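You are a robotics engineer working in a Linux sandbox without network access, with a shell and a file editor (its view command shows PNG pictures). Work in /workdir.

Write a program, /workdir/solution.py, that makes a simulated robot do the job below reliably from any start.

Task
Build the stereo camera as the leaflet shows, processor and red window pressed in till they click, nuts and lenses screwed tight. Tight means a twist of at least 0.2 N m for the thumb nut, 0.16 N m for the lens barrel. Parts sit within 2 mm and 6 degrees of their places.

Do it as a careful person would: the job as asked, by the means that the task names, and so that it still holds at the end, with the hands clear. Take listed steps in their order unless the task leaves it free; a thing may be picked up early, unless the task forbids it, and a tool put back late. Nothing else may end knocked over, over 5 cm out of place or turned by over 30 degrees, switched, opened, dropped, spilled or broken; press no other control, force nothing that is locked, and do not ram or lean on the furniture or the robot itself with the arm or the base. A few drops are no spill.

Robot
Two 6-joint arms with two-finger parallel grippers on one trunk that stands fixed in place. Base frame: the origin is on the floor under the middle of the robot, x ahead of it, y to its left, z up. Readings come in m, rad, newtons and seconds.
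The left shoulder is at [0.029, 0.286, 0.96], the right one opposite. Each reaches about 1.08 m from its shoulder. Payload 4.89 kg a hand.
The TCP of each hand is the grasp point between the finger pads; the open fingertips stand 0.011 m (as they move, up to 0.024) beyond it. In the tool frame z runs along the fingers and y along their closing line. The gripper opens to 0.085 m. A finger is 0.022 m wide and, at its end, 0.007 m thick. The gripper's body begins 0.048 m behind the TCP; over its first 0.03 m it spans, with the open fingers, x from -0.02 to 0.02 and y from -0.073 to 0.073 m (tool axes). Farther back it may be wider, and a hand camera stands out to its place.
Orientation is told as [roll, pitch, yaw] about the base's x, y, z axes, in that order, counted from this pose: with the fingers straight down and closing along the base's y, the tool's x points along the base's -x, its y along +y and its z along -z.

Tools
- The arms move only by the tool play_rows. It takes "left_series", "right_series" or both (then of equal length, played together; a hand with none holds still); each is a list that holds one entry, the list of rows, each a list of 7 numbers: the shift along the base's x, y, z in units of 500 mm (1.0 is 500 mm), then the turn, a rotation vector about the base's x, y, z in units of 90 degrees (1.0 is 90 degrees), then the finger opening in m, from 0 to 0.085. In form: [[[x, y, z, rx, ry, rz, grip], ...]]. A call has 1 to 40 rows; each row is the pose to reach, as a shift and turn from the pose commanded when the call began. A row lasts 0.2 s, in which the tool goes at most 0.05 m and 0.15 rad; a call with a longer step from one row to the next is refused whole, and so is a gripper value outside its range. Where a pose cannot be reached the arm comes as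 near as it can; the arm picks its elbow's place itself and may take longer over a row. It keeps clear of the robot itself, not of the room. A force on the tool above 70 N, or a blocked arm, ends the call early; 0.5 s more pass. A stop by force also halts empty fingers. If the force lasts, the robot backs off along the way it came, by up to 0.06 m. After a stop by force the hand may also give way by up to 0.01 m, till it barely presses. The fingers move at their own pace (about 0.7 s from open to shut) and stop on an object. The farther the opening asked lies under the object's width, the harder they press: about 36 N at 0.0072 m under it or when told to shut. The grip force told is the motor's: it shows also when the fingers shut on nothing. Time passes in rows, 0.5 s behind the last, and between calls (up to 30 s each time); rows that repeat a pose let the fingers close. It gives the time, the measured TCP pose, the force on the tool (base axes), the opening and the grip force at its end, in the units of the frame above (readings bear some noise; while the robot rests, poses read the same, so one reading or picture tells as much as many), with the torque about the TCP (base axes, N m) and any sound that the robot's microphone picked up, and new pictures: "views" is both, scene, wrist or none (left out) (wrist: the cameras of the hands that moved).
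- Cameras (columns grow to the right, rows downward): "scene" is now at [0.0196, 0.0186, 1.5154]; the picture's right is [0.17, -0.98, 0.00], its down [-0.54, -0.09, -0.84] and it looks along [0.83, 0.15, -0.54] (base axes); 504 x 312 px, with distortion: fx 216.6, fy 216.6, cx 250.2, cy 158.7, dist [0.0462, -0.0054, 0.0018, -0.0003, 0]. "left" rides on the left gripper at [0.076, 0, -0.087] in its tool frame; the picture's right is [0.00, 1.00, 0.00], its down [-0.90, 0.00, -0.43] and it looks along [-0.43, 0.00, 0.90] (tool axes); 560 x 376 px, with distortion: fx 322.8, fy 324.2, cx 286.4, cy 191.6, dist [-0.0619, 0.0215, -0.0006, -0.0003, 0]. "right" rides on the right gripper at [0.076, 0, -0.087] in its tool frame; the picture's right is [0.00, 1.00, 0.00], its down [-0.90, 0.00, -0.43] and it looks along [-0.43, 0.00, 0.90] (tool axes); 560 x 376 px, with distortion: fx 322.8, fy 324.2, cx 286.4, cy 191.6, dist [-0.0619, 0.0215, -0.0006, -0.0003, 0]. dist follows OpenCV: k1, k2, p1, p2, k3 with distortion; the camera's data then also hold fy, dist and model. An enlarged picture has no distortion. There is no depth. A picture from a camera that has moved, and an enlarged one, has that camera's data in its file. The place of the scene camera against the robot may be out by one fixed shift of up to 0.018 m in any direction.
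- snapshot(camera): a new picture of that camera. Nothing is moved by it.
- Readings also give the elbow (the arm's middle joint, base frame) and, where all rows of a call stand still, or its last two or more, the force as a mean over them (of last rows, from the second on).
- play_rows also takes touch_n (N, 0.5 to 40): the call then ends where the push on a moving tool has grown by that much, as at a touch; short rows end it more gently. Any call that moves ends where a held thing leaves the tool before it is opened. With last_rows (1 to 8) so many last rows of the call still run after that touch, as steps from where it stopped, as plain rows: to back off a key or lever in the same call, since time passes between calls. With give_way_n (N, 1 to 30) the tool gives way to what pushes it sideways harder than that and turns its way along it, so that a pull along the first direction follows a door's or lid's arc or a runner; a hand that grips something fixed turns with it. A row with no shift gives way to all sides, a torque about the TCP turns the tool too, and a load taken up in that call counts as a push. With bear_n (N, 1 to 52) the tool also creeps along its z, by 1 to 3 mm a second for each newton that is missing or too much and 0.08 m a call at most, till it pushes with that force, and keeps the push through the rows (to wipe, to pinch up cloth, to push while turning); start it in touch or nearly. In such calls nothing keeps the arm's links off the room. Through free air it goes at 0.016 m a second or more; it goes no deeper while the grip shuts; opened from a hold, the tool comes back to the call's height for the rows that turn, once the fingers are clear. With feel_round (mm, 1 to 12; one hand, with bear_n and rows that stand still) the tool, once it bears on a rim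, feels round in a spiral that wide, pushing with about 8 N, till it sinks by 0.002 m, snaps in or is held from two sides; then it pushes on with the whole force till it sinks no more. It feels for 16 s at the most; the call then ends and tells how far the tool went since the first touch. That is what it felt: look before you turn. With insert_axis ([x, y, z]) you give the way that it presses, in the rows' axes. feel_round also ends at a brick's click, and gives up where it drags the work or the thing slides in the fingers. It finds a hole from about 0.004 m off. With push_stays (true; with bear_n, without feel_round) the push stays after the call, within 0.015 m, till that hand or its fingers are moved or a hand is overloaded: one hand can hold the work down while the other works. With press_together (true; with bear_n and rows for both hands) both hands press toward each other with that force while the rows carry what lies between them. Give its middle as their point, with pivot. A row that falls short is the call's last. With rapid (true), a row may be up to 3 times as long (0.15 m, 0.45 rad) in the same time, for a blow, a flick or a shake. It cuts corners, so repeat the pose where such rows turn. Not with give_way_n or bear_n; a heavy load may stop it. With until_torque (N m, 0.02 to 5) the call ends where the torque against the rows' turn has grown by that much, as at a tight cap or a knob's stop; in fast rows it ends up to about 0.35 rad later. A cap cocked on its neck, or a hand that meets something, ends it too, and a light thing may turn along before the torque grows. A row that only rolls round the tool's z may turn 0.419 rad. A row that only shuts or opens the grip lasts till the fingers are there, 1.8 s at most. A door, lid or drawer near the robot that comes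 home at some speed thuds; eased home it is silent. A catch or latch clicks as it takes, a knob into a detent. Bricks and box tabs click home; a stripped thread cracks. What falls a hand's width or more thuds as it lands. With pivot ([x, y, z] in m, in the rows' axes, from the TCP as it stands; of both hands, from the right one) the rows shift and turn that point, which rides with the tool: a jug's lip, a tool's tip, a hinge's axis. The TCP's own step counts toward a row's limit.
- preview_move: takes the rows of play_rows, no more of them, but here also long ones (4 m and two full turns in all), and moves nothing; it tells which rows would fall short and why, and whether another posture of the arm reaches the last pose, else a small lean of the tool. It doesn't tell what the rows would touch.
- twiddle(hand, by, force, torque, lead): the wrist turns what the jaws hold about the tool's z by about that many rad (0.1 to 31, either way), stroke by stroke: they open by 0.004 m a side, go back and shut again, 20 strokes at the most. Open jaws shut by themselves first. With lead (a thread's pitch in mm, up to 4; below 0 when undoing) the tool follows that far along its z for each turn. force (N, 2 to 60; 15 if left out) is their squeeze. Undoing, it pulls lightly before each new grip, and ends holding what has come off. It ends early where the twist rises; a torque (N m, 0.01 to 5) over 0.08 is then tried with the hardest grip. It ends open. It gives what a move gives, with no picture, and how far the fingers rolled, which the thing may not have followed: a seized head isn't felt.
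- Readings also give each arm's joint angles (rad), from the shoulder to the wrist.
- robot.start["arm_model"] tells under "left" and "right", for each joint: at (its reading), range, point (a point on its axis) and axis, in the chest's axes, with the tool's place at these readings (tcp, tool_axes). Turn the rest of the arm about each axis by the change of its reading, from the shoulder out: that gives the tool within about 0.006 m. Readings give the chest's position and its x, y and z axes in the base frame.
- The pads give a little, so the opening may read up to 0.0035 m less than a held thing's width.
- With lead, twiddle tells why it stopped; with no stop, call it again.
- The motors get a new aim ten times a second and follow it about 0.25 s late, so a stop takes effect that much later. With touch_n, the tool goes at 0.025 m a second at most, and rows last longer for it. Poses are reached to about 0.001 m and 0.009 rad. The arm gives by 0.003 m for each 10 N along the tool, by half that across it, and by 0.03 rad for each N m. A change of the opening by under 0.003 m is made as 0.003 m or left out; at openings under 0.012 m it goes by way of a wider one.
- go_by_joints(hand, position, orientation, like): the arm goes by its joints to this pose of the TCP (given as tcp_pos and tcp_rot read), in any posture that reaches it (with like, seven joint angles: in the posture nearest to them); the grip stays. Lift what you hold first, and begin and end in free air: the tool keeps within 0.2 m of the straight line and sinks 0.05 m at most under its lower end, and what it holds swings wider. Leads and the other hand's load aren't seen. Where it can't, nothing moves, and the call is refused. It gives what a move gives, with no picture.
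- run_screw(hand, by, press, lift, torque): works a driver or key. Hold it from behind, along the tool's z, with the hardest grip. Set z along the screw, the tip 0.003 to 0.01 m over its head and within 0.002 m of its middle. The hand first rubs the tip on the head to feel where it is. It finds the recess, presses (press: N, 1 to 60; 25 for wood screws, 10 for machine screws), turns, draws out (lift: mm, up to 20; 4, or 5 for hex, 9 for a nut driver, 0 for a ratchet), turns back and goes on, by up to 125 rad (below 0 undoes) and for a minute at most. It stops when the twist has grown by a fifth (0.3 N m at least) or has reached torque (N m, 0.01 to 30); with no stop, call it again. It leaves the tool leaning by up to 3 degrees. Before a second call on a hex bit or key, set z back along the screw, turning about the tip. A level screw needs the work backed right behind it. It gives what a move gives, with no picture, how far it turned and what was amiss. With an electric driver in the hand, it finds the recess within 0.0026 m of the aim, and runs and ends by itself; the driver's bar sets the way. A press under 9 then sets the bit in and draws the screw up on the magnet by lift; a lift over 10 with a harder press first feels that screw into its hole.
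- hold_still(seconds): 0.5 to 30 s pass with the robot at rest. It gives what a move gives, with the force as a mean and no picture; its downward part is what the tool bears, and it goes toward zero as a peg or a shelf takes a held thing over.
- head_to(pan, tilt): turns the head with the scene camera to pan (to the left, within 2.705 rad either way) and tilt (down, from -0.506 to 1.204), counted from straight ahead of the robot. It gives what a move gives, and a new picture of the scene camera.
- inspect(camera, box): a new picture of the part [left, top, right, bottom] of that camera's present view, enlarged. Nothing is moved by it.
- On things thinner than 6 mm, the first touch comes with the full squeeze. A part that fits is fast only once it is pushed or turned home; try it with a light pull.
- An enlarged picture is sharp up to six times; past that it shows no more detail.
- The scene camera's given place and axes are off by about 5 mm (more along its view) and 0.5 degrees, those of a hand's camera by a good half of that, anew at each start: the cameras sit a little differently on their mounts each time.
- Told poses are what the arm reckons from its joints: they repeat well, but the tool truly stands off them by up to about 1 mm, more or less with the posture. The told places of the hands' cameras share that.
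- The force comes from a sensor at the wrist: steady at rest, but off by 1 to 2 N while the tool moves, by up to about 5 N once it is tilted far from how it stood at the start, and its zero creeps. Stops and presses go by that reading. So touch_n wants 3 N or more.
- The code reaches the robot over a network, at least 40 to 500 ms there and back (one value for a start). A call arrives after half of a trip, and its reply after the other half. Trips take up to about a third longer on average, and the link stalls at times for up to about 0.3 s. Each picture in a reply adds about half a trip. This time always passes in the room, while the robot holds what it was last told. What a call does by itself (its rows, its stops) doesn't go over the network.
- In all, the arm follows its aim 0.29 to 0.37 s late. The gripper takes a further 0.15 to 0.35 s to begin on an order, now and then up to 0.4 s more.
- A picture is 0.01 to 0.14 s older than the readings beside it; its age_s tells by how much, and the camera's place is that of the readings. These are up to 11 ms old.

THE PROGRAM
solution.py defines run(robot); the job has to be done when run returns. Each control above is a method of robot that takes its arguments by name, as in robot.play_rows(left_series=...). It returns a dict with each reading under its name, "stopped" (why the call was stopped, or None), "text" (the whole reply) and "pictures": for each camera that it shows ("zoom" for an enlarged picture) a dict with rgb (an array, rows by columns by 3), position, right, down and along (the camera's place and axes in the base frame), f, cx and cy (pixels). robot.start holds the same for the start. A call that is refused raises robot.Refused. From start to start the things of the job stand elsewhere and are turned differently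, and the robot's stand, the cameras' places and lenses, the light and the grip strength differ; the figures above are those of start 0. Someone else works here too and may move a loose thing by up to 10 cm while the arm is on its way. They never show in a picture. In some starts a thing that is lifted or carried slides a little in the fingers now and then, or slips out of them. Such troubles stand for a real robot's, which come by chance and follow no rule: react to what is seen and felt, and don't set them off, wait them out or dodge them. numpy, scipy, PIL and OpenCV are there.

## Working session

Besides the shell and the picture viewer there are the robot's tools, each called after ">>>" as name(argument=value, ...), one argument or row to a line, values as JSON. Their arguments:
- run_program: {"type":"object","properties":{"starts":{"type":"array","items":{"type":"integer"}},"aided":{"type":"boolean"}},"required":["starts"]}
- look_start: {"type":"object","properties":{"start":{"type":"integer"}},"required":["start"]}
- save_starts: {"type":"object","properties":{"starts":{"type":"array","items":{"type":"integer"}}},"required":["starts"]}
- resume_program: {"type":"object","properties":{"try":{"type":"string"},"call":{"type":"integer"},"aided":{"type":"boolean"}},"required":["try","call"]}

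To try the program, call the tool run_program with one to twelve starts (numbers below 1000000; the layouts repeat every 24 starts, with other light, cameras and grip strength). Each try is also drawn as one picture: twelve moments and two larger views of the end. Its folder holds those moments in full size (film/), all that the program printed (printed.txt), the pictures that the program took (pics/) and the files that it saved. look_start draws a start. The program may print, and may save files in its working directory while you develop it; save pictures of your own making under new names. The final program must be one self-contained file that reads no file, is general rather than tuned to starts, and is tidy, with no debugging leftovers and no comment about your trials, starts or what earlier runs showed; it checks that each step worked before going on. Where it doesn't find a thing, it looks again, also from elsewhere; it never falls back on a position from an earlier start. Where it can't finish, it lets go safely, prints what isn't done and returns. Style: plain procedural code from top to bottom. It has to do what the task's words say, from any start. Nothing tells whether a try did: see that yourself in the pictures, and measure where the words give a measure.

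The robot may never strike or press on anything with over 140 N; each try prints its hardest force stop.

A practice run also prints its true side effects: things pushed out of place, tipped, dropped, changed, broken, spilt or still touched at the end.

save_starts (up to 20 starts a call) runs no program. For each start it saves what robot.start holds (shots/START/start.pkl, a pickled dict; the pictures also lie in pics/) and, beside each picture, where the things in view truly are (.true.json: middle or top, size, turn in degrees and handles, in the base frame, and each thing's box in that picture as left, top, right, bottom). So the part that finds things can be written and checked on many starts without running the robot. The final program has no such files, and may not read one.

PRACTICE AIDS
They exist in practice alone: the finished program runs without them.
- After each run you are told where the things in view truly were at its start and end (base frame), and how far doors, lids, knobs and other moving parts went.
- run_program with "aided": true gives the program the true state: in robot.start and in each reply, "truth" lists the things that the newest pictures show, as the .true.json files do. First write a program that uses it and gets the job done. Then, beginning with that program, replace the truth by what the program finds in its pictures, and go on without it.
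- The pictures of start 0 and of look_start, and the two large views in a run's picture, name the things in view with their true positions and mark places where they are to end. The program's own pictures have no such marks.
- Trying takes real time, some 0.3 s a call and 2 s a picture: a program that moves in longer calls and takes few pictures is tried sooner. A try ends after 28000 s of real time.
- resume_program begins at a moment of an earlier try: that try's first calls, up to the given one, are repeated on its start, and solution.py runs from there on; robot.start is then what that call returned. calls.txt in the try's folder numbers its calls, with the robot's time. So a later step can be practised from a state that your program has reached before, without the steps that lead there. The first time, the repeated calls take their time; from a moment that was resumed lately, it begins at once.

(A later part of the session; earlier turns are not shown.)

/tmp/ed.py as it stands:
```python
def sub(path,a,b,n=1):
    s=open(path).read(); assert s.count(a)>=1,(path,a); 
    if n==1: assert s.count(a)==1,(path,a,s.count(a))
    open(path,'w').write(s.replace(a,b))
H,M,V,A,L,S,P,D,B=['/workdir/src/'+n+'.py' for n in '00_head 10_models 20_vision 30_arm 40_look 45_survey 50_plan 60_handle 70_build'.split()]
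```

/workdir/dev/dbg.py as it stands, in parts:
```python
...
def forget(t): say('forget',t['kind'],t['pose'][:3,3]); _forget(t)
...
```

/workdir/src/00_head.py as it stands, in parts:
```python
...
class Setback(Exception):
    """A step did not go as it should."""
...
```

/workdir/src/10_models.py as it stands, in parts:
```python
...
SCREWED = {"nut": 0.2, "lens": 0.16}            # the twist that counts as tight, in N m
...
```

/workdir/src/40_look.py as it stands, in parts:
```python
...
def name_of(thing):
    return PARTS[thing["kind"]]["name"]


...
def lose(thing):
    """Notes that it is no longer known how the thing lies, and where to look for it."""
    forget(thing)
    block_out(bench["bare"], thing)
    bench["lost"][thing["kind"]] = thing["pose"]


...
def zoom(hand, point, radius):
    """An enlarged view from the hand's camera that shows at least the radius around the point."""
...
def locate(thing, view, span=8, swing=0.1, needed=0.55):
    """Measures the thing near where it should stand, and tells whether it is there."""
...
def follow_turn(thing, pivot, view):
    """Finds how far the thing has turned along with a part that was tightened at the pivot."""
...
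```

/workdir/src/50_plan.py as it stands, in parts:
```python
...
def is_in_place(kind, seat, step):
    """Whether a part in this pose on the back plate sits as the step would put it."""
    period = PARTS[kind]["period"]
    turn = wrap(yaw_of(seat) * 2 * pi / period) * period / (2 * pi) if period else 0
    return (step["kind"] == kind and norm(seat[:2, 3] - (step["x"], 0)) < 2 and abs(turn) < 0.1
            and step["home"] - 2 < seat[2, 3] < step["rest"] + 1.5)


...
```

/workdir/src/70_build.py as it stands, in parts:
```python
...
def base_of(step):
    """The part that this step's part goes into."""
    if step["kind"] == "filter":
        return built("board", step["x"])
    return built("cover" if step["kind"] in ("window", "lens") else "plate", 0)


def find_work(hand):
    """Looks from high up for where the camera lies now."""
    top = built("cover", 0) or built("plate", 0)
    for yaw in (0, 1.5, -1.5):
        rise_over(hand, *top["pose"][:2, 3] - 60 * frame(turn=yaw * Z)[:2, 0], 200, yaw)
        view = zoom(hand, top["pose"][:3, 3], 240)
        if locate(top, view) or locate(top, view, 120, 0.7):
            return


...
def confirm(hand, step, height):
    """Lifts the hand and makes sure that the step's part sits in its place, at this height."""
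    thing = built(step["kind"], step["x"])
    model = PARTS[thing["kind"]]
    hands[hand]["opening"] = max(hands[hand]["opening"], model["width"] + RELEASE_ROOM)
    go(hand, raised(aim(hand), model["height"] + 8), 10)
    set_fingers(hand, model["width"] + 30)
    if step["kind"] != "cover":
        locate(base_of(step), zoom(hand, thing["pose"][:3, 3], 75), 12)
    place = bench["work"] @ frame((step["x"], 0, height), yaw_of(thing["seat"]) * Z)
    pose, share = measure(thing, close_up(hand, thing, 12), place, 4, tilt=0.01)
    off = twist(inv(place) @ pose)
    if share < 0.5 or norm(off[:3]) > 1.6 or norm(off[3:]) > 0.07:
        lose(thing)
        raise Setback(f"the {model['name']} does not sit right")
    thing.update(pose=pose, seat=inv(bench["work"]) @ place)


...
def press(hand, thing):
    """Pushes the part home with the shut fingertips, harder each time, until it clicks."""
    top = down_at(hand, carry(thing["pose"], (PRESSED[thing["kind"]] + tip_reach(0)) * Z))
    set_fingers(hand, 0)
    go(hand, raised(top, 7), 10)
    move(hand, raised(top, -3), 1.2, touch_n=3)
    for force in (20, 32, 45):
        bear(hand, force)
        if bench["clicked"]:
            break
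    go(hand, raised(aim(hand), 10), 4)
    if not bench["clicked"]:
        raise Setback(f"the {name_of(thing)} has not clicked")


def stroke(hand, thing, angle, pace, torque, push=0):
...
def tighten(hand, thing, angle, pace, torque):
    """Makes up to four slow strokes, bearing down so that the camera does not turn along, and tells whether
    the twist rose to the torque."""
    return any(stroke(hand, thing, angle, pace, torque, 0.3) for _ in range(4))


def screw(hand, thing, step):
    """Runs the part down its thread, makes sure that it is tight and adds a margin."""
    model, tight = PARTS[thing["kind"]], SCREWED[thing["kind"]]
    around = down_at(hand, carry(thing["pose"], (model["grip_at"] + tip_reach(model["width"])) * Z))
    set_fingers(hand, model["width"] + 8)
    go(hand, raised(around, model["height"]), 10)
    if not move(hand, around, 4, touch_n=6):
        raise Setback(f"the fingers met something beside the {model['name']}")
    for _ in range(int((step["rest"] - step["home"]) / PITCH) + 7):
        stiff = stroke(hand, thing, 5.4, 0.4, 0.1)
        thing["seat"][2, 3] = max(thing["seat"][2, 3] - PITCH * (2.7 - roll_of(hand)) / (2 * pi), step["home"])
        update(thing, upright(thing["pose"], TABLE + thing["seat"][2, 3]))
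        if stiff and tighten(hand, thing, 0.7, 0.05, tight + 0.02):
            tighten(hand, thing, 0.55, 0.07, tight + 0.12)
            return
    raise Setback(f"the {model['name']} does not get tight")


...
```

```bash
cd /workdir; cat src/45_survey.py; cat dev/mk.py; ls dev; cat runs/055_start133/printed.txt 2>/dev/null | tail -30; ls runs | tail -5
```

```text
# ---------------------------------------------------------------- Finding the parts that stand on the table

def colours(image):
    """The colour of each pixel against the table's green."""
    logs = np.log(image + 10)
    colour = np.dstack([logs[..., ::2] - logs[..., 1:2], logs.mean(2)])
    green = (colour[..., 0] < -0.08) & (colour[..., 1] < 0) & (image[..., 1] > 50)
    return colour - (np.median(colour[green], 0) if green.mean() > 0.02 else (-0.15, -0.1, 5))


def off_table(image):
    colour = colours(image)
    return (norm(colour[..., :2], axis=2) > 0.11) | (colour[..., 2] < -0.8)


def coloured_like(image, kind):
    """Which pixels have the part's colour, which glare may have paled."""
    seen, known = (np.multiply(colour, (1, 1, 0.2)) for colour in (colours(image), COLOURS[kind]))
    expected = np.clip(seen @ known / (known @ known), 0.6, 1)[..., None] * known
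    return norm(seen - expected, axis=2) < 0.45 * norm(expected, axis=2)


def silhouette(view, corners, margin=0):
    at, depth = project(view, corners)
    shape, border = np.zeros(view["image"].shape[:2], np.uint8), cv2.convexHull(at.round().astype(np.int32))
    if depth.min() > 30:
        cv2.fillConvexPoly(shape, border, 1)
        cv2.polylines(shape, [border], True, 1, 1 + int(2 * margin * view["f"] / depth.mean()))
    return shape > 0


def on_level(view, pixels, level):
    """The points at this height that the pixels show."""
    rays = np.column_stack([(pixels - view["centre"]) / view["f"], np.ones(len(pixels))]) @ view["pose"][:3, :3].T
    return view["pose"][:3, 3] + rays * (level - view["pose"][2, 3]) / np.minimum(rays[:, 2:], -0.1)


def extent(view, blob, level):
    """The pose of a blob that lies at this height, with x along its longer side, its length and its width."""
    points = on_level(view, np.argwhere(blob)[:, ::-1], level)
    middle, sides, angle = cv2.minAreaRect(points[:, :2].astype(np.float32))
    return frame((*middle, level), (np.radians(angle) + (sides[0] < sides[1]) * pi / 2) * Z), max(sides), min(sides)


def find_table():
    """Looks for the table's green top with the scene camera, and tells whether it was found. Its front is the
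    long side that is nearer to the robot."""
    for pan in (0.1, 0.4, -0.2, 0.7, -0.5):
        picture = call("head_to", pan=pan, tilt=0.85)["pictures"]["scene"]
        view = enlarge("scene", (0, 0, *picture["rgb"].shape[1::-1]))
        green = cv2.morphologyEx((~off_table(view["image"])).astype(np.uint8), cv2.MORPH_OPEN, np.ones((5, 5)))
        _, labels, boxes, _ = cv2.connectedComponentsWithStats(green)
        top = (green > 0) & (boxes[labels, 4] > 0.1 * green.sum())
        if top.any():
            middle, length, width = extent(view, top, TABLE)
            if length > 1000 and 650 < width < 800:
                inward = middle @ frame(turn=np.sign(middle[:2, 1] @ middle[:2, 3]) * pi / 2 * Z)
                bench["table"] = inward @ frame((-width / 2, -length / 2, 0))
                return True
    return False


def identify(hand, view, place, length):
    """The upright part that makes a blob of this length at this place in the view, if there is one."""
    if 200 < length < 330:
        guesses = [(kind, yaw_of(place) + flip, 0.1) for kind in ("plate", "cover") for flip in (0, pi)]
    elif 10 < length < 85:
        guesses = [(kind, yaw, pi / 4 + 0.1) for kind, model in PARTS.items()
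                   if 0.2 < model["radius"] / length < 1.2 for yaw in np.arange(0, model["period"] or 1, pi / 2)]
    else:
        return None
    closer, middle = zoom(hand, place[:3, 3], length / 2 + 12), project(view, place[:3, 3])[0]
    best, found = 0.76, None
    for kind, yaw, swing in guesses:
        thing = {"kind": kind, "seat": None}
        guess = frame(on_level(view, middle[None], TABLE + PARTS[kind]["height"] / 2)[0], yaw * Z)
        thing["pose"], share = measure(thing, closer, upright(guess, TABLE), 10, swing)
        if share > best:
            best, found = share, thing
    return found


def look_around(hand):
    """Brings what is known of the parts and of the bare table up to date with all that the hand's camera shows.
    Gives the places where something lies that is no upright part."""
    view = zoom(hand, tool(hand)[:3, 3], np.inf)
    taken = off_table(view["image"])
    for thing in [thing for thing in things if thing["seat"] is None]:
        shape = silhouette(view, hull(thing))
        whole = shape.sum() > 30 and not shape[[0, -1]].any() and not shape[:, [0, -1]].any()
        if whole and taken[shape].mean() < 0.15:
            forget(thing)
    fingers = [carry(tool(hand), box_points(finger_boxes(gap_of(hand))[side::2], 50)) for side in (0, 1)]
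    veiled = silhouette(view, fingers[0], 2) | silhouette(view, fingers[1], 2)
    strange, places = np.zeros_like(taken), []
    while True:
        for thing in things:
            taken &= ~silhouette(view, hull(thing), 6)
        count, labels, boxes, _ = cv2.connectedComponentsWithStats((taken & ~strange & ~veiled).astype(np.uint8))
        whole = np.all((boxes[:, :2] > 0) & (boxes[:, :2] + boxes[:, 2:4] < taken.shape[::-1]), 1)
        blobs = [label for label in range(1, count) if whole[label] and boxes[label, 4] > 25]
        if not blobs:
            break
        blob = labels == max(blobs, key=lambda label: boxes[label, 4])
        place, length, _ = extent(view, blob, TABLE + 10)
        ours = in_workplace(place[:3, 3], 40)
        found = identify(hand, view, place, length) if ours else None
        if found and not any(norm((found["pose"] - thing["pose"])[:2, 3]) < 12 for thing in things):
            things.append(found)
        elif binary_dilation(blob)[veiled].any():
            veiled |= blob
        else:
            strange |= blob
            if ours and 10 < length < 330:
                places.append(place)
    at = project(view, CELLS)[0]
    state = sample(np.where(strange, 1, np.where(taken | veiled, 0, 2)).astype(np.float32), at)
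    inside = np.all((at > 2) & (at < np.array(taken.shape[::-1]) - 3), 2) & in_workplace(CELLS)
    bench["bare"][inside & (state == 2)] = 1
    bench["bare"][inside & (state == 1)] = 0
    return places


# ---------------------------------------------------------------- Making out a part that has fallen

def clearance(points):
    """How far the points lie outside all known parts."""
    return heights_over(solids_around(), points).max(1).min(0, initial=np.inf)


def likely_points(kind, views, place):
    """Up to six points around the place, outside the known parts, at which the views show the part's colour."""
    model = PARTS[kind]
    if model["long"]:
        return [np.r_[place[:2, 3], TABLE + 32]]
    points, found = grid((80, 80, 32), 4) + (*place[:2, 3], TABLE + 36), []
    free = clearance(points)
    votes = (free > 3) & (np.minimum(free, points[:, 2] - TABLE) < 22)
    for view in views:
        at, depth = project(view, points)
        size, patches = min(model["radius"], 16) * view["f"] / depth.mean(), view["patches"].astype(np.float32)
        spots = cv2.GaussianBlur(patches, (0, 0), 0.6 * size) - cv2.GaussianBlur(patches, (0, 0), 2 * size)
        votes = votes * np.maximum(sample(np.pad(spots[1:-1, 1:-1], 1), at[None])[0], 0.02)
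    while len(found) < 6 and votes.max() > 0.08 ** len(views):
        found.append(points[votes.argmax()])
        votes[norm((points - found[-1])[:, :2], axis=1) < 22] = 0
    return found


def slanted(kind, yaw):
    """The attitudes of a part that lies top up, level or propped on something; a long one keeps about its yaw."""
    model = PARTS[kind]
    if model["long"]:
        yaws = [yaw + flip + swing for flip in (0, pi) for swing in grid([0.3], 0.06)[:, 0]]
    else:
        yaws = np.arange(0, model["period"] or 0.1, 0.3)
    most = np.array([0.45, min(0.45, 12 / model["radius"]), 0])
    slants = [np.zeros(3)] + [most * frame(turn=way * pi / 3 * Z)[:3, 0] for way in range(6)]
    return [frame(turn=yaw * Z) @ frame(turn=slant) for yaw in yaws for slant in slants]


def tumbled(kind):
    """The attitudes of a part that leans far over, lies on its side or is upside down."""
    if PARTS[kind]["period"]:
        ways, yaws, lying = np.arange(24) * pi / 12, (0, pi / 2), 1.83
        inverted = [(way, pi, 0) for way in ways[:12]]
    else:
        ways, yaws, lying, inverted = np.arange(36) * pi / 18, (0,), pi / 2, [(0, pi, 0)]
    angles = inverted + [(way, tilt, yaw) for tilt in (0.8, lying) for way in ways for yaw in yaws]
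    return [frame(turn=turn) for turn in Rotation.from_euler("ZYZ", angles).as_rotvec()]


def believable(thing, views, share):
    """Whether enough edges bear the thing's pose out, its colour shows there, and it neither floats nor is sunk
    into the table or another part."""
    needed = 0.5 if thing["kind"] not in TUMBLING else 0.65 if top_up(thing["pose"]) else 0.35
    patches = np.concatenate([view["patches"][silhouette(view, hull(thing))] for view in views])
    middle = carry(thing["pose"], [PARTS[thing["kind"]]["height"] / 2 * Z])
    lowest = hull(thing)[:, 2].min() - TABLE
    borne = lowest > -4.5 and min(lowest, clearance(hull(thing)).min()) < 8
    return share > needed and patches.mean() > 0.2 and clearance(middle)[0] > 2 and borne


def best_attitude(thing, views, point, attitudes):
    """Tries the thing in each attitude around the point. Gives the best pose that can be believed, if there is
    one, after the share of the edges that bear it out."""
    model, starts, fits = PARTS[thing["kind"]], [], [(0, 0, None)]
    span, grain = np.clip(model["radius"] / 2, 6, 20), np.clip(model["radius"] / 8, 2, 4)
    shifts, skip = grid((span, span, 16 if model["long"] else 10), grain), 1 + int(model["radius"] / 25)
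    for attitude in attitudes:
        pose = frame(point) @ attitude @ frame(-model["height"] / 2 * Z)
        lowest = carry(pose, model["corners"])[:, 2].min() - TABLE
        level = grain * max(0, round(lowest / grain))
        pose = raised(pose, level - lowest)
        sights = [(view, edges) for view in views if len(edges := shown(thing, pose, view)[::skip])]
        starts.append(search(sights, [pose], shifts[shifts[:, 2] >= -level], grain))
    for pose, _ in sorted(starts, key=lambda start: -start[1])[:6]:
        for _ in range(3):
            sights = [(view, edges) for view in views if len(edges := shown(thing, pose, view)) > 8]
            if len(sights) < 2:
                break
            pose, share = fit(sights, pose, (5, 5, 5, 0.15, 0.15, 0.15 if model["period"] else 1e-4), pose)
        else:
            if believable(dict(thing, pose=pose), views, share):
                fits.append(((share - 0.25) * sum(len(edges) for _, edges in sights), share, pose))
    return max(fits, key=lambda entry: entry[0])[1:]


def make_out(kind, views, place):
    """The part of this kind that the views show around the place, however it lies, if there is one."""
    thing, fits = {"kind": kind, "seat": None}, [(0, None)]
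    views = [dict(view, patches=coloured_like(view["image"], kind)) for view in views]
    for point in likely_points(kind, views, place):
        fits.append(best_attitude(thing, views, point, slanted(kind, yaw_of(place))))
        if kind in TUMBLING and fits[-1][0] < 0.82:
            fits.append(best_attitude(thing, views, point, tumbled(kind)))
        if max(share for share, _ in fits) > 0.5:
            break
    share, pose = max(fits, key=lambda entry: entry[0])
    return dict(thing, pose=pose) if share else None


# mk.py [clean | BODY.py [state.pkl]]
import sys,base64,glob,pickle,zlib
parts=sorted(glob.glob('/workdir/src/[0-9]*.py'))
s=''.join(open(p).read() for p in parts)
a=sys.argv[1:]
if a!=['clean']:
    s+=open('/workdir/dev/dbg.py').read()
    if a: s+=open(a[0]).read()
    if len(a)>1:
        b=open(a[1],'rb').read(); s+='\nBLOB=%r\n'%base64.b64encode(zlib.compress(b)).decode(); print('call',pickle.loads(b)['call'])
open('/workdir/solution.py','w').write(s)
compile(s,'solution.py','exec')
b_15.py
b_c2.py
b_cov.py
b_drop.py
b_rec.py
b_small.py
b_survey.py
b_torque.py
b_torque2.py
b_tq.py
b_tq2.py
b_win.py
core.py
dbg.py
e1.py
e2.py
e3.py
e4.py
e5.py
e6.py
e7.py
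g_finger.py
g_fit.py
g_parts.py
g_plate.py
g_plate2.py
handeye.pkl
ins.py
lib0.py
margins.py
mk.py
mont.py
off.py
ortho.py
rt.sh
set_barrel.pkl
set_board.pkl
set_cell.pkl
set_cover.pkl
set_module.pkl
set_nut.pkl
set_plate.pkl
set_projector.pkl
set_window.pkl
solution_v1.py
solution_v2.py
t_cal.py
t_cal2.py
t_fall.py
t_fit.py
t_proc.py
t_seek.py
t_tab.py
t_tab2.py
t_work.py
t_work2.py
tight.py
tr.sh
vs.py
x1.py
x1a.py
x1b.py
x2.py
Setback: the filter cell slipped out of the fingers
Setback: the front cover slipped out of the fingers
Setback: the lens barrel does not sit right
Setback: the lens barrel slipped out of the fingers
Setback: the front cover is not where it was
Setback: the lens barrel slipped out of the fingers
Setback: the front cover is not where it was
Setback: the front cover is not where it was
Setback: the lens barrel slipped out of the fingers
Setback: the front cover is not where it was
Not done: lens barrel, lens barrel
055_start139
055_start140
055_start141
055_start142
055_start143
```

```bash
cd /workdir; cat > /tmp/e9.py <<'EOF'
exec(open('/tmp/ed.py').read())
sub(B,'''        if locate(top, view) or locate(top, view, 120, 0.7):
''','''        if locate(top, view, needed=0.85) or locate(top, view, 120, 0.7):
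''')
sub(B,'''    if step["kind"] != "cover":
        locate(base_of(step), zoom(hand, thing["pose"][:3, 3], 75), 12)
''','''    if step["kind"] != "cover":
        view = zoom(hand, thing["pose"][:3, 3], 75)
        if step["kind"] in SCREWED and thing.get("fast"):
            follow_turn(base_of(step), thing["pose"][:3, 3], view)
        locate(base_of(step), view, 12)
''')
sub(L,'''    """Notes that it is no longer known how the thing lies, and where to look for it."""
    forget(thing)
''','''    """Notes that it is no longer known how the thing lies, and where to look for it, unless it has been made fast."""
    if thing.get("fast"):
        return
    forget(thing)
''')
sub(B,'''        raise Setback(f"the {name_of(thing)} has not clicked")
''','''        raise Setback(f"the {name_of(thing)} has not clicked")
    thing["fast"] = True
''')
sub(B,'''            tighten(hand, thing, 0.55, 0.07, tight + 0.12)
            return
''','''            thing["fast"] = True
            tighten(hand, thing, 0.55, 0.07, tight + 0.12)
            return
''')
sub(P,'''    return (step["kind"] == kind and norm(seat[:2, 3] - (step["x"], 0)) < 2 and abs(turn) < 0.1
            and step["home"] - 2 < seat[2, 3] < step["rest"] + 1.5)
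''','''    return (step["kind"] == kind and norm(seat[:2, 3] - (step["x"], 0)) < (5 if kind in SCREWED else 2)
            and abs(turn) < 0.1 and step["home"] - 2 < seat[2, 3] < step["rest"] + 1.5)
''')
EOF
python3 /tmp/e9.py; cat src/10_models.py | sed -n 95,215p; cat dev/dbg.py
```

```text
            "radius": radius, "height": height, "period": period, "long": radius > 100,
            "width": width, "grip_at": grip_at, "grip_yaws": grip_yaws}


PARTS = {
    "plate": part("back plate", plate_edges(), plate_solids(), 132, 24, 2 * pi, 58, 2, (0, pi)),
    "processor": part("processor", processor_edges(), [block(16, 26, 1.6, 18), block(22, 38, 0, 1.6)],
                      22, 18.5, pi, 16, 7.5, (pi / 2, -pi / 2)),
    "projector": part("dot projector",
                      [ring(7.07, 22.5, GOLD, side=FAR), ring(6.98, 0.2, GOLD, side=NEAR),
                       ring(3.97, 24.1, GOLD, hole=True)],
                      [drum(7, 0, 24)], 7, 24, 0, 14, 10),
    "board": part("sensor board",
                  [rectangle(40.63, 40.63, 1.6, GREEN, side=FAR), rectangle(40.83, 40.83, 0, GREEN, side=NEAR),
                   ring(12.5, 13.1, -GREENER, side=FAR), ring(12.5, 1.6, -GREENER, side=NEAR),
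                   ring(3.1, 1.65, RED, (16.53, 16.53)), ring(3.1, 1.65, RED, (-16.53, -16.53))],
                  [drum(12.5, 0, 13.4), block(41, 41, 0, 1.6)], 29, 13.6, pi, 25, 4),
    "filter": part("filter cell",
                   [ring(9.06, 12.75, RED, side=FAR), ring(8.96, 0.56, RED, side=NEAR),
                    ring(6.55, 13.4, RED, hole=True)],
                   [drum(9, 0, 13.5)], 9, 14, 0, 18, 7),
    "cover": part("front cover", cover_edges(),
                  [block(160, 54, 0, 28.5), block(254, 28, 0, 4.3), drum(16.7, 0, 34.5, (55, 0)),
                   drum(16.7, 0, 34.5, (-55, 0)), drum(11, 0, 31.5, (18, 0))],
                  128, 35, 2 * pi, 54, 6, (0, pi)),
    "nut": part("thumb nut",
                [ring(12.24, 15.18, GREY, side=FAR), ring(12.82, 14.8, GREY, side=NEAR),
                 ring(3.49, 15, LIGHT, side=FAR, hole=True), ring(3.49, 14.6, LIGHT, side=NEAR, hole=True)],
                [drum(12.8, 5, 14.8), drum(8, 0, 5)], 13, 15, 0, 25.5, 4),
    "window": part("red window",
                   [ring(11.03, 14.3, RED, side=FAR), ring(11, 3.82, RED, side=NEAR), ring(6.98, 16.1, RED, hole=True)],
                   [drum(11, 4, 15), drum(7, 0, 4)], 11, 16, 0, 22, 7),
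    "lens": part("lens barrel",
                 [ring(15.4, 32.7, DARK, side=FAR), ring(15.96, 6, DARK, side=NEAR),
                  ring(15.73, 28.95, LIGHT, side=NEAR), ring(15.73, 30.45, DARK, side=NEAR)],
                 [drum(16, 6, 32.5), drum(12.5, 0, 6)], 16.5, 33, 0, 32.6, 17.5),
}
# Each part's colour against the table's, as logarithms: of red over green, of blue over green, and of brightness.
COLOURS = {"plate": (0.15, 0.1, 0), "processor": (0.55, 0.87, -0.8), "projector": (0.24, -0.68, -0.55),
           "board": (-0.58, -0.32, -0.65), "filter": (0.7, -0.7, -0.5), "cover": (-0.26, 0.38, -0.35),
           "nut": (0.15, 0.1, 0.15), "window": (1.1, 0.02, -0.7), "lens": (0.12, 0.1, -1.1)}
TUMBLING = ("processor", "projector", "filter", "nut", "window", "lens")


def top_up(pose):
    return pose[2, 2] > 0.84


def contour(kind, pose, eye):
    """The edges to look for: the part's own while its top faces up, else the rims and flanks of its solids."""
    model = PARTS[kind]
    if top_up(pose) or kind not in TUMBLING:
        return model["edges"]
    side, edges = np.cross(Z, carry(inv(pose), eye)), [model["marks"]]
    for solid in model["solids"]:
        sx, sy, (low, high) = width_of(solid, X), width_of(solid, Y), ends_of(solid)
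        if model["period"]:
            edges += [rectangle(sx, sy, z, ANY) for z in (low, high)]
            flanks = [(s * sx * X + t * sy * Y) / 2 for s in (1, -1) for t in (1, -1)]
        else:
            edges += [ring(sx / 2 - 0.2, z, ANY) for z in (low + 0.2, high - 0.2)]
            flanks = [s * sx / 2 * side / norm(side) for s in (1, -1)]
        edges += [line(flank + low * Z, flank + high * Z, flank / norm(flank), ANY, step=1.3) for flank in flanks]
    return np.concatenate(edges)


# The leaflet's steps. For each: the part, its place along the back plate, and heights above the table of its
# underside: where it clears what it goes into, under which it has found its way in, where it comes to
# rest, and where it is home.
STEPS = [dict(zip(("kind", "x", "over", "entered", "rest", "home"), step)) for step in (
    ("processor", -19, 19.5, 15.2, 13.1, 12),
    ("projector", 18, 20.5, 14.5, 10, 10),
    ("board", 55, 21, 16, 12, 12),
    ("board", -55, 21, 16, 12, 12),
    ("filter", 55, 28.5, 23.3, 21.1, 21.1),
    ("filter", -55, 28.5, 23.3, 21.1, 21.1),
    ("cover", 0, 38, 16, 10, 10),
    ("nut", 113, 27, 22.8, 21.3, 14.3),
    ("nut", -113, 27, 22.8, 21.3, 14.3),
    ("window", 18, 45, 41, 39, 37.9),
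    ("lens", 55, 47.5, 43.8, 42.5, 38.5),
    ("lens", -55, 47.5, 43.8, 42.5, 38.5))]
PRESSED = {"processor": 18.4, "window": 15.7}     # the height of the face to press on
SCREWED = {"nut": 0.2, "lens": 0.16}            # the twist that counts as tight, in N m
PITCH = 1


def tip_reach(opening):
    """How far the fingertips stand beyond the TCP."""
    return np.interp(opening, [20, 40, 60, 72, 85], [24.2, 22.6, 19.0, 15.7, 10.95])


def finger_edges(opening):
    tip, inner = tip_reach(opening), opening / 2
    edges = []
    for s in (1, -1):
        edges += [line((10.95, s * (inner + 1.55), tip - 36), (10.95, s * (inner + 1.55), tip - 8), -s * Y, LIGHT),
                  line((10.95, s * (inner + 6.58), tip - 33), (10.95, s * (inner + 6.58), tip - 13), s * Y, LIGHT),
                  line((-10.95, s * inner, tip - 36), (-10.95, s * inner, tip - 8), -s * Y, DARK),
                  line((-4, s * inner, tip), (4, s * inner, tip), -s * Y, DARK, step=1.3),
                  line((9.5, s * (inner + 1.5), tip - 1.28), (9.5, s * (inner + 5.8), tip - 1.28), Z, DARK, step=0.5),
                  line((10.95, s * (inner + 2.2), tip - 37.4), (10.95, s * (inner + 5.8), tip - 37.4), -Z, LIGHT,
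                       step=0.7)]
    return np.concatenate(edges)


def finger_boxes(opening):
    """The fingers and their knuckles, as boxes from corner to corner in the tool's frame."""
    tip, inner = tip_reach(opening), opening / 2
    return [((-width, s * inner, tip - back), (width, s * (inner + thick), tip - front))
            for width, thick, front, back in ((11, 6.5, 0, 6.5), (11, 13, 6.5, 38), (14, 27, 38, 65)) for s in (1, -1)]


BODY_BOXES = [((-20, -73, -78), (20, 73, -48)), ((-45, -45, -200), (45, 45, -78)), ((40, -30, -130), (100, 30, -72)),
              ((-60, -60, -310), (60, 60, -200))]




# ---- dev logging
import pickle,time as _time
np.set_printoptions(suppress=True,linewidth=220,precision=2)
SHOT=[0]; CALLS=[0]; LOG=[]; OUT=open('trace.txt','w'); QUIET=[0]
def say(*a): print('[%4.0f c%d]'%(bench['readings']['t'],CALLS[0]),*a,file=OUT,flush=True)
_print=print
def print(*a,**k):
    if 'file' not in k: say('>>>',*a)
    _print(*a,**k)
def overlay(name,view,pts):
    im=(255*(np.clip(view['image'],0,255)/255)**0.75).astype(np.uint8)
    im=cv2.resize(im,None,fx=1.5,fy=1.5,interpolation=cv2.INTER_CUBIC)
    for p in pts: cv2.circle(im,tuple(((p+0.5)*24-8).astype(int)),18,(255,255,0),-1,cv2.LINE_AA,4)
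    cv2.imwrite('v%03d_%s.jpg'%(SHOT[0],name),im[:,:,::-1]); SHOT[0]+=1
def small(v): return dict(v,image=cv2.imencode('.jpg',v['image'].round().astype(np.uint8),[cv2.IMWRITE_JPEG_QUALITY,97,cv2.IMWRITE_JPEG_SAMPLING_FACTOR,cv2.IMWRITE_JPEG_SAMPLING_FACTOR_444])[1])
_measure=measure; TRIED=[]
def measure(thing,view,pose0,*a,**k):
    pose,share=_measure(thing,view,pose0,*a,**k)
    if QUIET[0]: TRIED.append((thing['kind'],share,pose,view)); return pose,share
    d=twist(inv(pose0)@pose); e=shown(thing,pose,view)
    say('   see',SHOT[0],thing['kind'],'share %.2f n %d'%(share,len(e)),'d',d[:3],np.degrees(d[3:]),'at',pose[:3,3])
    LOG.append(dict(shot=SHOT[0],kind=thing['kind'],view=small(view),pose0=pose0,pose=pose,edges=e.astype(np.float32),share=share,args=(a,k),others=[(t['kind'],t['pose'].copy()) for t in things if t is not thing]))
    overlay(thing['kind'],view,project(view,carry(pose,e[:,0]))[0])
    return pose,share
_identify=identify
def identify(hand,view,place,length):
    QUIET[0]=1; TRIED.clear(); r=_identify(hand,view,place,length); QUIET[0]=0
    at=place[:2,3]
    if TRIED:
        T=sorted(TRIED,key=lambda t:-t[1]); k,s,p,v=T[0]
        say('  blob',SHOT[0],at.round(),round(length),'->',r and r['kind'],r and r['pose'][:2,3],r and '%.0f'%np.degrees(yaw_of(r['pose'])),[(t[0],round(float(t[1]),2)) for t in T[:3]])
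        LOG.append(dict(shot=SHOT[0],kind='blob',hand=hand,view=small(v),wide=small(view),place=place,tried=[t[:3] for t in T],others=[(t['kind'],t['pose'].copy()) for t in things]))
        overlay('blob_'+k,v,project(v,carry(p,shown({'kind':k,'seat':None},p,v)[:,0]))[0])
    return r
def st(hand):
    r=bench['readings']; load=hands[hand]['load']
    return 'p %s F %s T %s gap %.1f/%.0f %s %s %s'%(tool(hand)[:3,3],reading(hand,'wrist_force'),reading(hand,'ft_torque'),gap_of(hand),reading(hand,'finger_force'),(r['stopped'] or '')[:80].replace('stopped in ','').replace('the force on the tool changed by as much as was asked','touch'),r['text'].partition('heard:')[2][:40].strip(),'load %s'%(inv(bench['work'])@load['pose'])[:3,3] if load and 'work' in bench else '')
_call=call; TRUTH={}
def call(control,**a):
    r=_call(control,**a); CALLS[0]+=1
    for t in r.get('truth') or []: TRUTH[(t['name'],round(t['centre'][0],2),round(t['centre'][1],2))]=(CALLS[0],t)
    if control=='play_rows':
        hand='left' if 'left_series' in a else 'right'; o={k:v for k,v in a.items() if 'series' not in k}
        if r['stopped'] or 'heard' in r['text'] or 'bear_n' in o or 'until_torque' in o: say('     ',hand,o,st(hand),'roll %.2f'%roll_of(hand))
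    return r
def truths(since=3):
    return [(t['name'][:9],*[int(round(1000*c)) for c in t['centre']],int(t['yaw']),int(t.get('tilt',0))) for c,t in TRUTH.values() if c>CALLS[0]-since]
_confirm=confirm
def confirm(hand,step,h):
    try: _confirm(hand,step,h)
    finally: say('   truth',truths(1))
_look=look_around
def look_around(hand):
    c=CALLS[0]; r=_look(hand)
    if r: say('   odd',[p[:2,3].round().tolist() for p in r])
    if 'work' in bench: say('   truth',truths(CALLS[0]-c))
    return r
def tiltof(q): return np.degrees(np.arccos(np.clip(q[2,2],-1,1)))
_ba=best_attitude; FITS=[]
def best_attitude(thing,views,point,att):
    r=_ba(thing,views,point,att); FITS.append((point,*r)); return r
_mo=make_out
def make_out(kind,views,place):
    FITS.clear(); t=_time.process_time(); r=_mo(kind,views,place); mid=PARTS[kind]['height']/2*Z
    say('  make_out',SHOT[0],kind,place[:2,3].round(),'%.0fs'%(_time.process_time()-t),' '.join('%s(%.2f t%.0f %s)'%('*' if r and q is r['pose'] else '',s,tiltof(q),carry(q,mid).round()) if s else '-' for p,s,q in FITS))
    tr=[t for t in truths(1) if np.hypot(t[1]-place[0,3],t[2]-place[1,3])<110 and not any(norm(t[1:3]-o['pose'][:2,3])<4 for o in things)]; say('   truth',tr)
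    LOG.append(dict(shot=SHOT[0],kind='seek',what=kind,views=[small(v) for v in views],place=place,things=[dict(t) for t in things],truth=tr,pose=r and r['pose']))
    for v in views: overlay('seek_'+kind,v,project(v,carry(r['pose'],shown(r,r['pose'],v)[:,0]))[0] if r else [])
    return r
_way_up=way_up
def way_up(thing):
    t=_time.process_time(); r=_way_up(thing)
    if r is None:
        LOG.append(dict(kind='noway',thing=dict(thing),things=[dict(t) for t in things if t is not thing],bare=bench['bare'].copy(),hands=pickle.dumps(hands))); return r
    hand,hold,opening,room,spot=r; opening=(opening,room)
    say('way_up',thing['kind'],hand,'tilt %.0f -> %.0f'%(tiltof(thing['pose']),tiltof(spot)),'tool z',(thing['pose']@hold)[:3,2],(spot@hold)[:3,2],'opening',opening,'spot',spot[:3,3],'%.0fs'%(_time.process_time()-t)); return r
_route=route
def route(hand,goal):
    r=_route(hand,goal)
    if len(r)>2: say('   route',[p[:2,3].round().astype(int).tolist() for p in r])
    return r
def traced(name,show=lambda *a:''):
    f=globals()[name]
    def g(*a,**k):
        say(name,show(*a)); t=_time.process_time(); return f(*a,**k)
    globals()[name]=g
traced('pick',lambda hand,t,hold:(hand,t['kind'],t['pose'][:2,3],'lean %.2f'%np.arccos(min(1,-hold[2,2])),'posture',np.array(posture(hand,t['pose']@hold))))
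traced('set_down',lambda hand,spot:(hand,spot[:2,3],'%.0f'%np.degrees(yaw_of(spot))))
traced('survey',lambda *a:a); traced('take_stock'); traced('look_around',lambda h:(h,tool(h)[:3,3])); traced('make_room',lambda t,p:t['kind']); traced('confirm',lambda h,s,z:(s['kind'],z))
traced('let_go',lambda h,r:st(h))
_forget=forget
def forget(t): say('forget',t['kind'],t['pose'][:3,3]); _forget(t)
_calibrate=calibrate
def calibrate(hand):
    m=hands[hand]['mount']; r=_calibrate(hand); say('calibrate',hand,'%.2f'%r[0],twist(inv(m)@r[1])*[1,1,1,1e3,1e3,1e3]); return r
_ft=find_table
def find_table(): r=_ft(); say('table',bench['table'][:2,3],np.degrees(yaw_of(bench['table']))); return r
def save(name):
    pickle.dump(dict(hands=hands,things=things,call=CALLS[0],bench={k:v for k,v in bench.items() if k not in ('robot','readings')}),open('state_%s.pkl'%name,'wb'))
def restore(robot,blob):
    import base64,zlib
    s=pickle.loads(zlib.decompress(base64.b64decode(blob))); bench.update(s['bench'],robot=robot,readings=robot.start); things[:]=s['things']; hands.update(s['hands']); CALLS[0]=s['call']
    if 'left_tcp_pos' not in robot.start:
        bench['readings']=robot.hold_still(seconds=0.5); CALLS[0]+=1
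_carry_out=carry_out
def carry_out(step):
    i=[k for k,s in enumerate(STEPS) if s is step][0]
    say('=== step',i,step['kind'],step['x']); save('%02d_c%d'%(i,CALLS[0])); _carry_out(step)
_lay=lay_out_plate
def lay_out_plate():
    say('found',len(things),sorted((t['kind'],*t['pose'][:2,3].round().astype(int).tolist()) for t in things)); cv2.imwrite('bare.png',255*bench['bare'].T); save('found_c%d'%CALLS[0]); _lay()
_run=run
def run(robot):
    try:
        if 'BLOB' in globals(): restore(robot,BLOB); body(robot)
        elif 'body' in globals(): set_up(robot); body(robot)
        else: _run(robot)
    finally: say('cpu %.0f'%_time.process_time()); pickle.dump(LOG,open('log.pkl','wb'))
def rest_from(i):
    undone=STEPS[i:]
    while undone and persist(carry_out,undone[0]): undone.pop(0)
    persist(withdraw); print('undone',len(undone))
def rel(hand,thing):
    T=call('snapshot',camera=hand).get('truth') or []
    nm={'nut':'thumb nut','lens':'lens barrel'}[thing['kind']]
    n=[t for t in T if t['name']==nm and norm(np.array(t['centre'][:2])*1000-thing['pose'][:2,3])<20]
    p=[t for t in T if t['name'] in('back plate','front cover')]
    return n and p and ((n[0]['yaw']-p[0]['yaw'])%360,p[0]['yaw'])
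_stroke=stroke
def stroke(hand,thing,angle,pace,torque,push=0):
    r=_stroke(hand,thing,angle,pace,torque,push)
    if r or angle<5: say('STROKE',thing['kind'],round(torque,2),r,rel(hand,thing))
    return r
_settle=settle
def settle(hand,goal):
    bench['goal']=goal; c=CALLS[0]; a=twist(inv(goal)@tool(hand)); _settle(hand,goal); b=twist(inv(goal)@tool(hand))
    if hands[hand]['load']: say('   settle',CALLS[0]-c,a[:3],np.degrees(a[3:]),'->',b[:3],np.degrees(b[3:]))
_move=move
def move(hand,goal,pace=45,**o):
    r=_move(hand,goal,pace,**o)
    if pace==1.2 and hands[hand]['load']:
        b=twist(inv(bench['goal'])@tool(hand)); say('   landed',hands[hand]['load']['kind'],b[:3],np.degrees(b[3:]))
    return r
_spin=spin
def spin(hand,start,end,pace,lead=0,**o):
    z=tool(hand)[2,3],aim(hand)[2,3]; r=_spin(hand,start,end,pace,lead,**o)
    if 'ZLOG' in globals(): say('   spin z %.1f aim %.1f start %.1f -> %.1f aim %.1f'%(*z,start[2,3],tool(hand)[2,3],aim(hand)[2,3]),o)
    return r
```

```bash
cd /workdir; python3 dev/mk.py; python3 -c "
import ast;ast.parse(open('solution.py').read())"; awk 'length>120{print FILENAME": "FNR}' src/*.py
```

```text
(no output)
```

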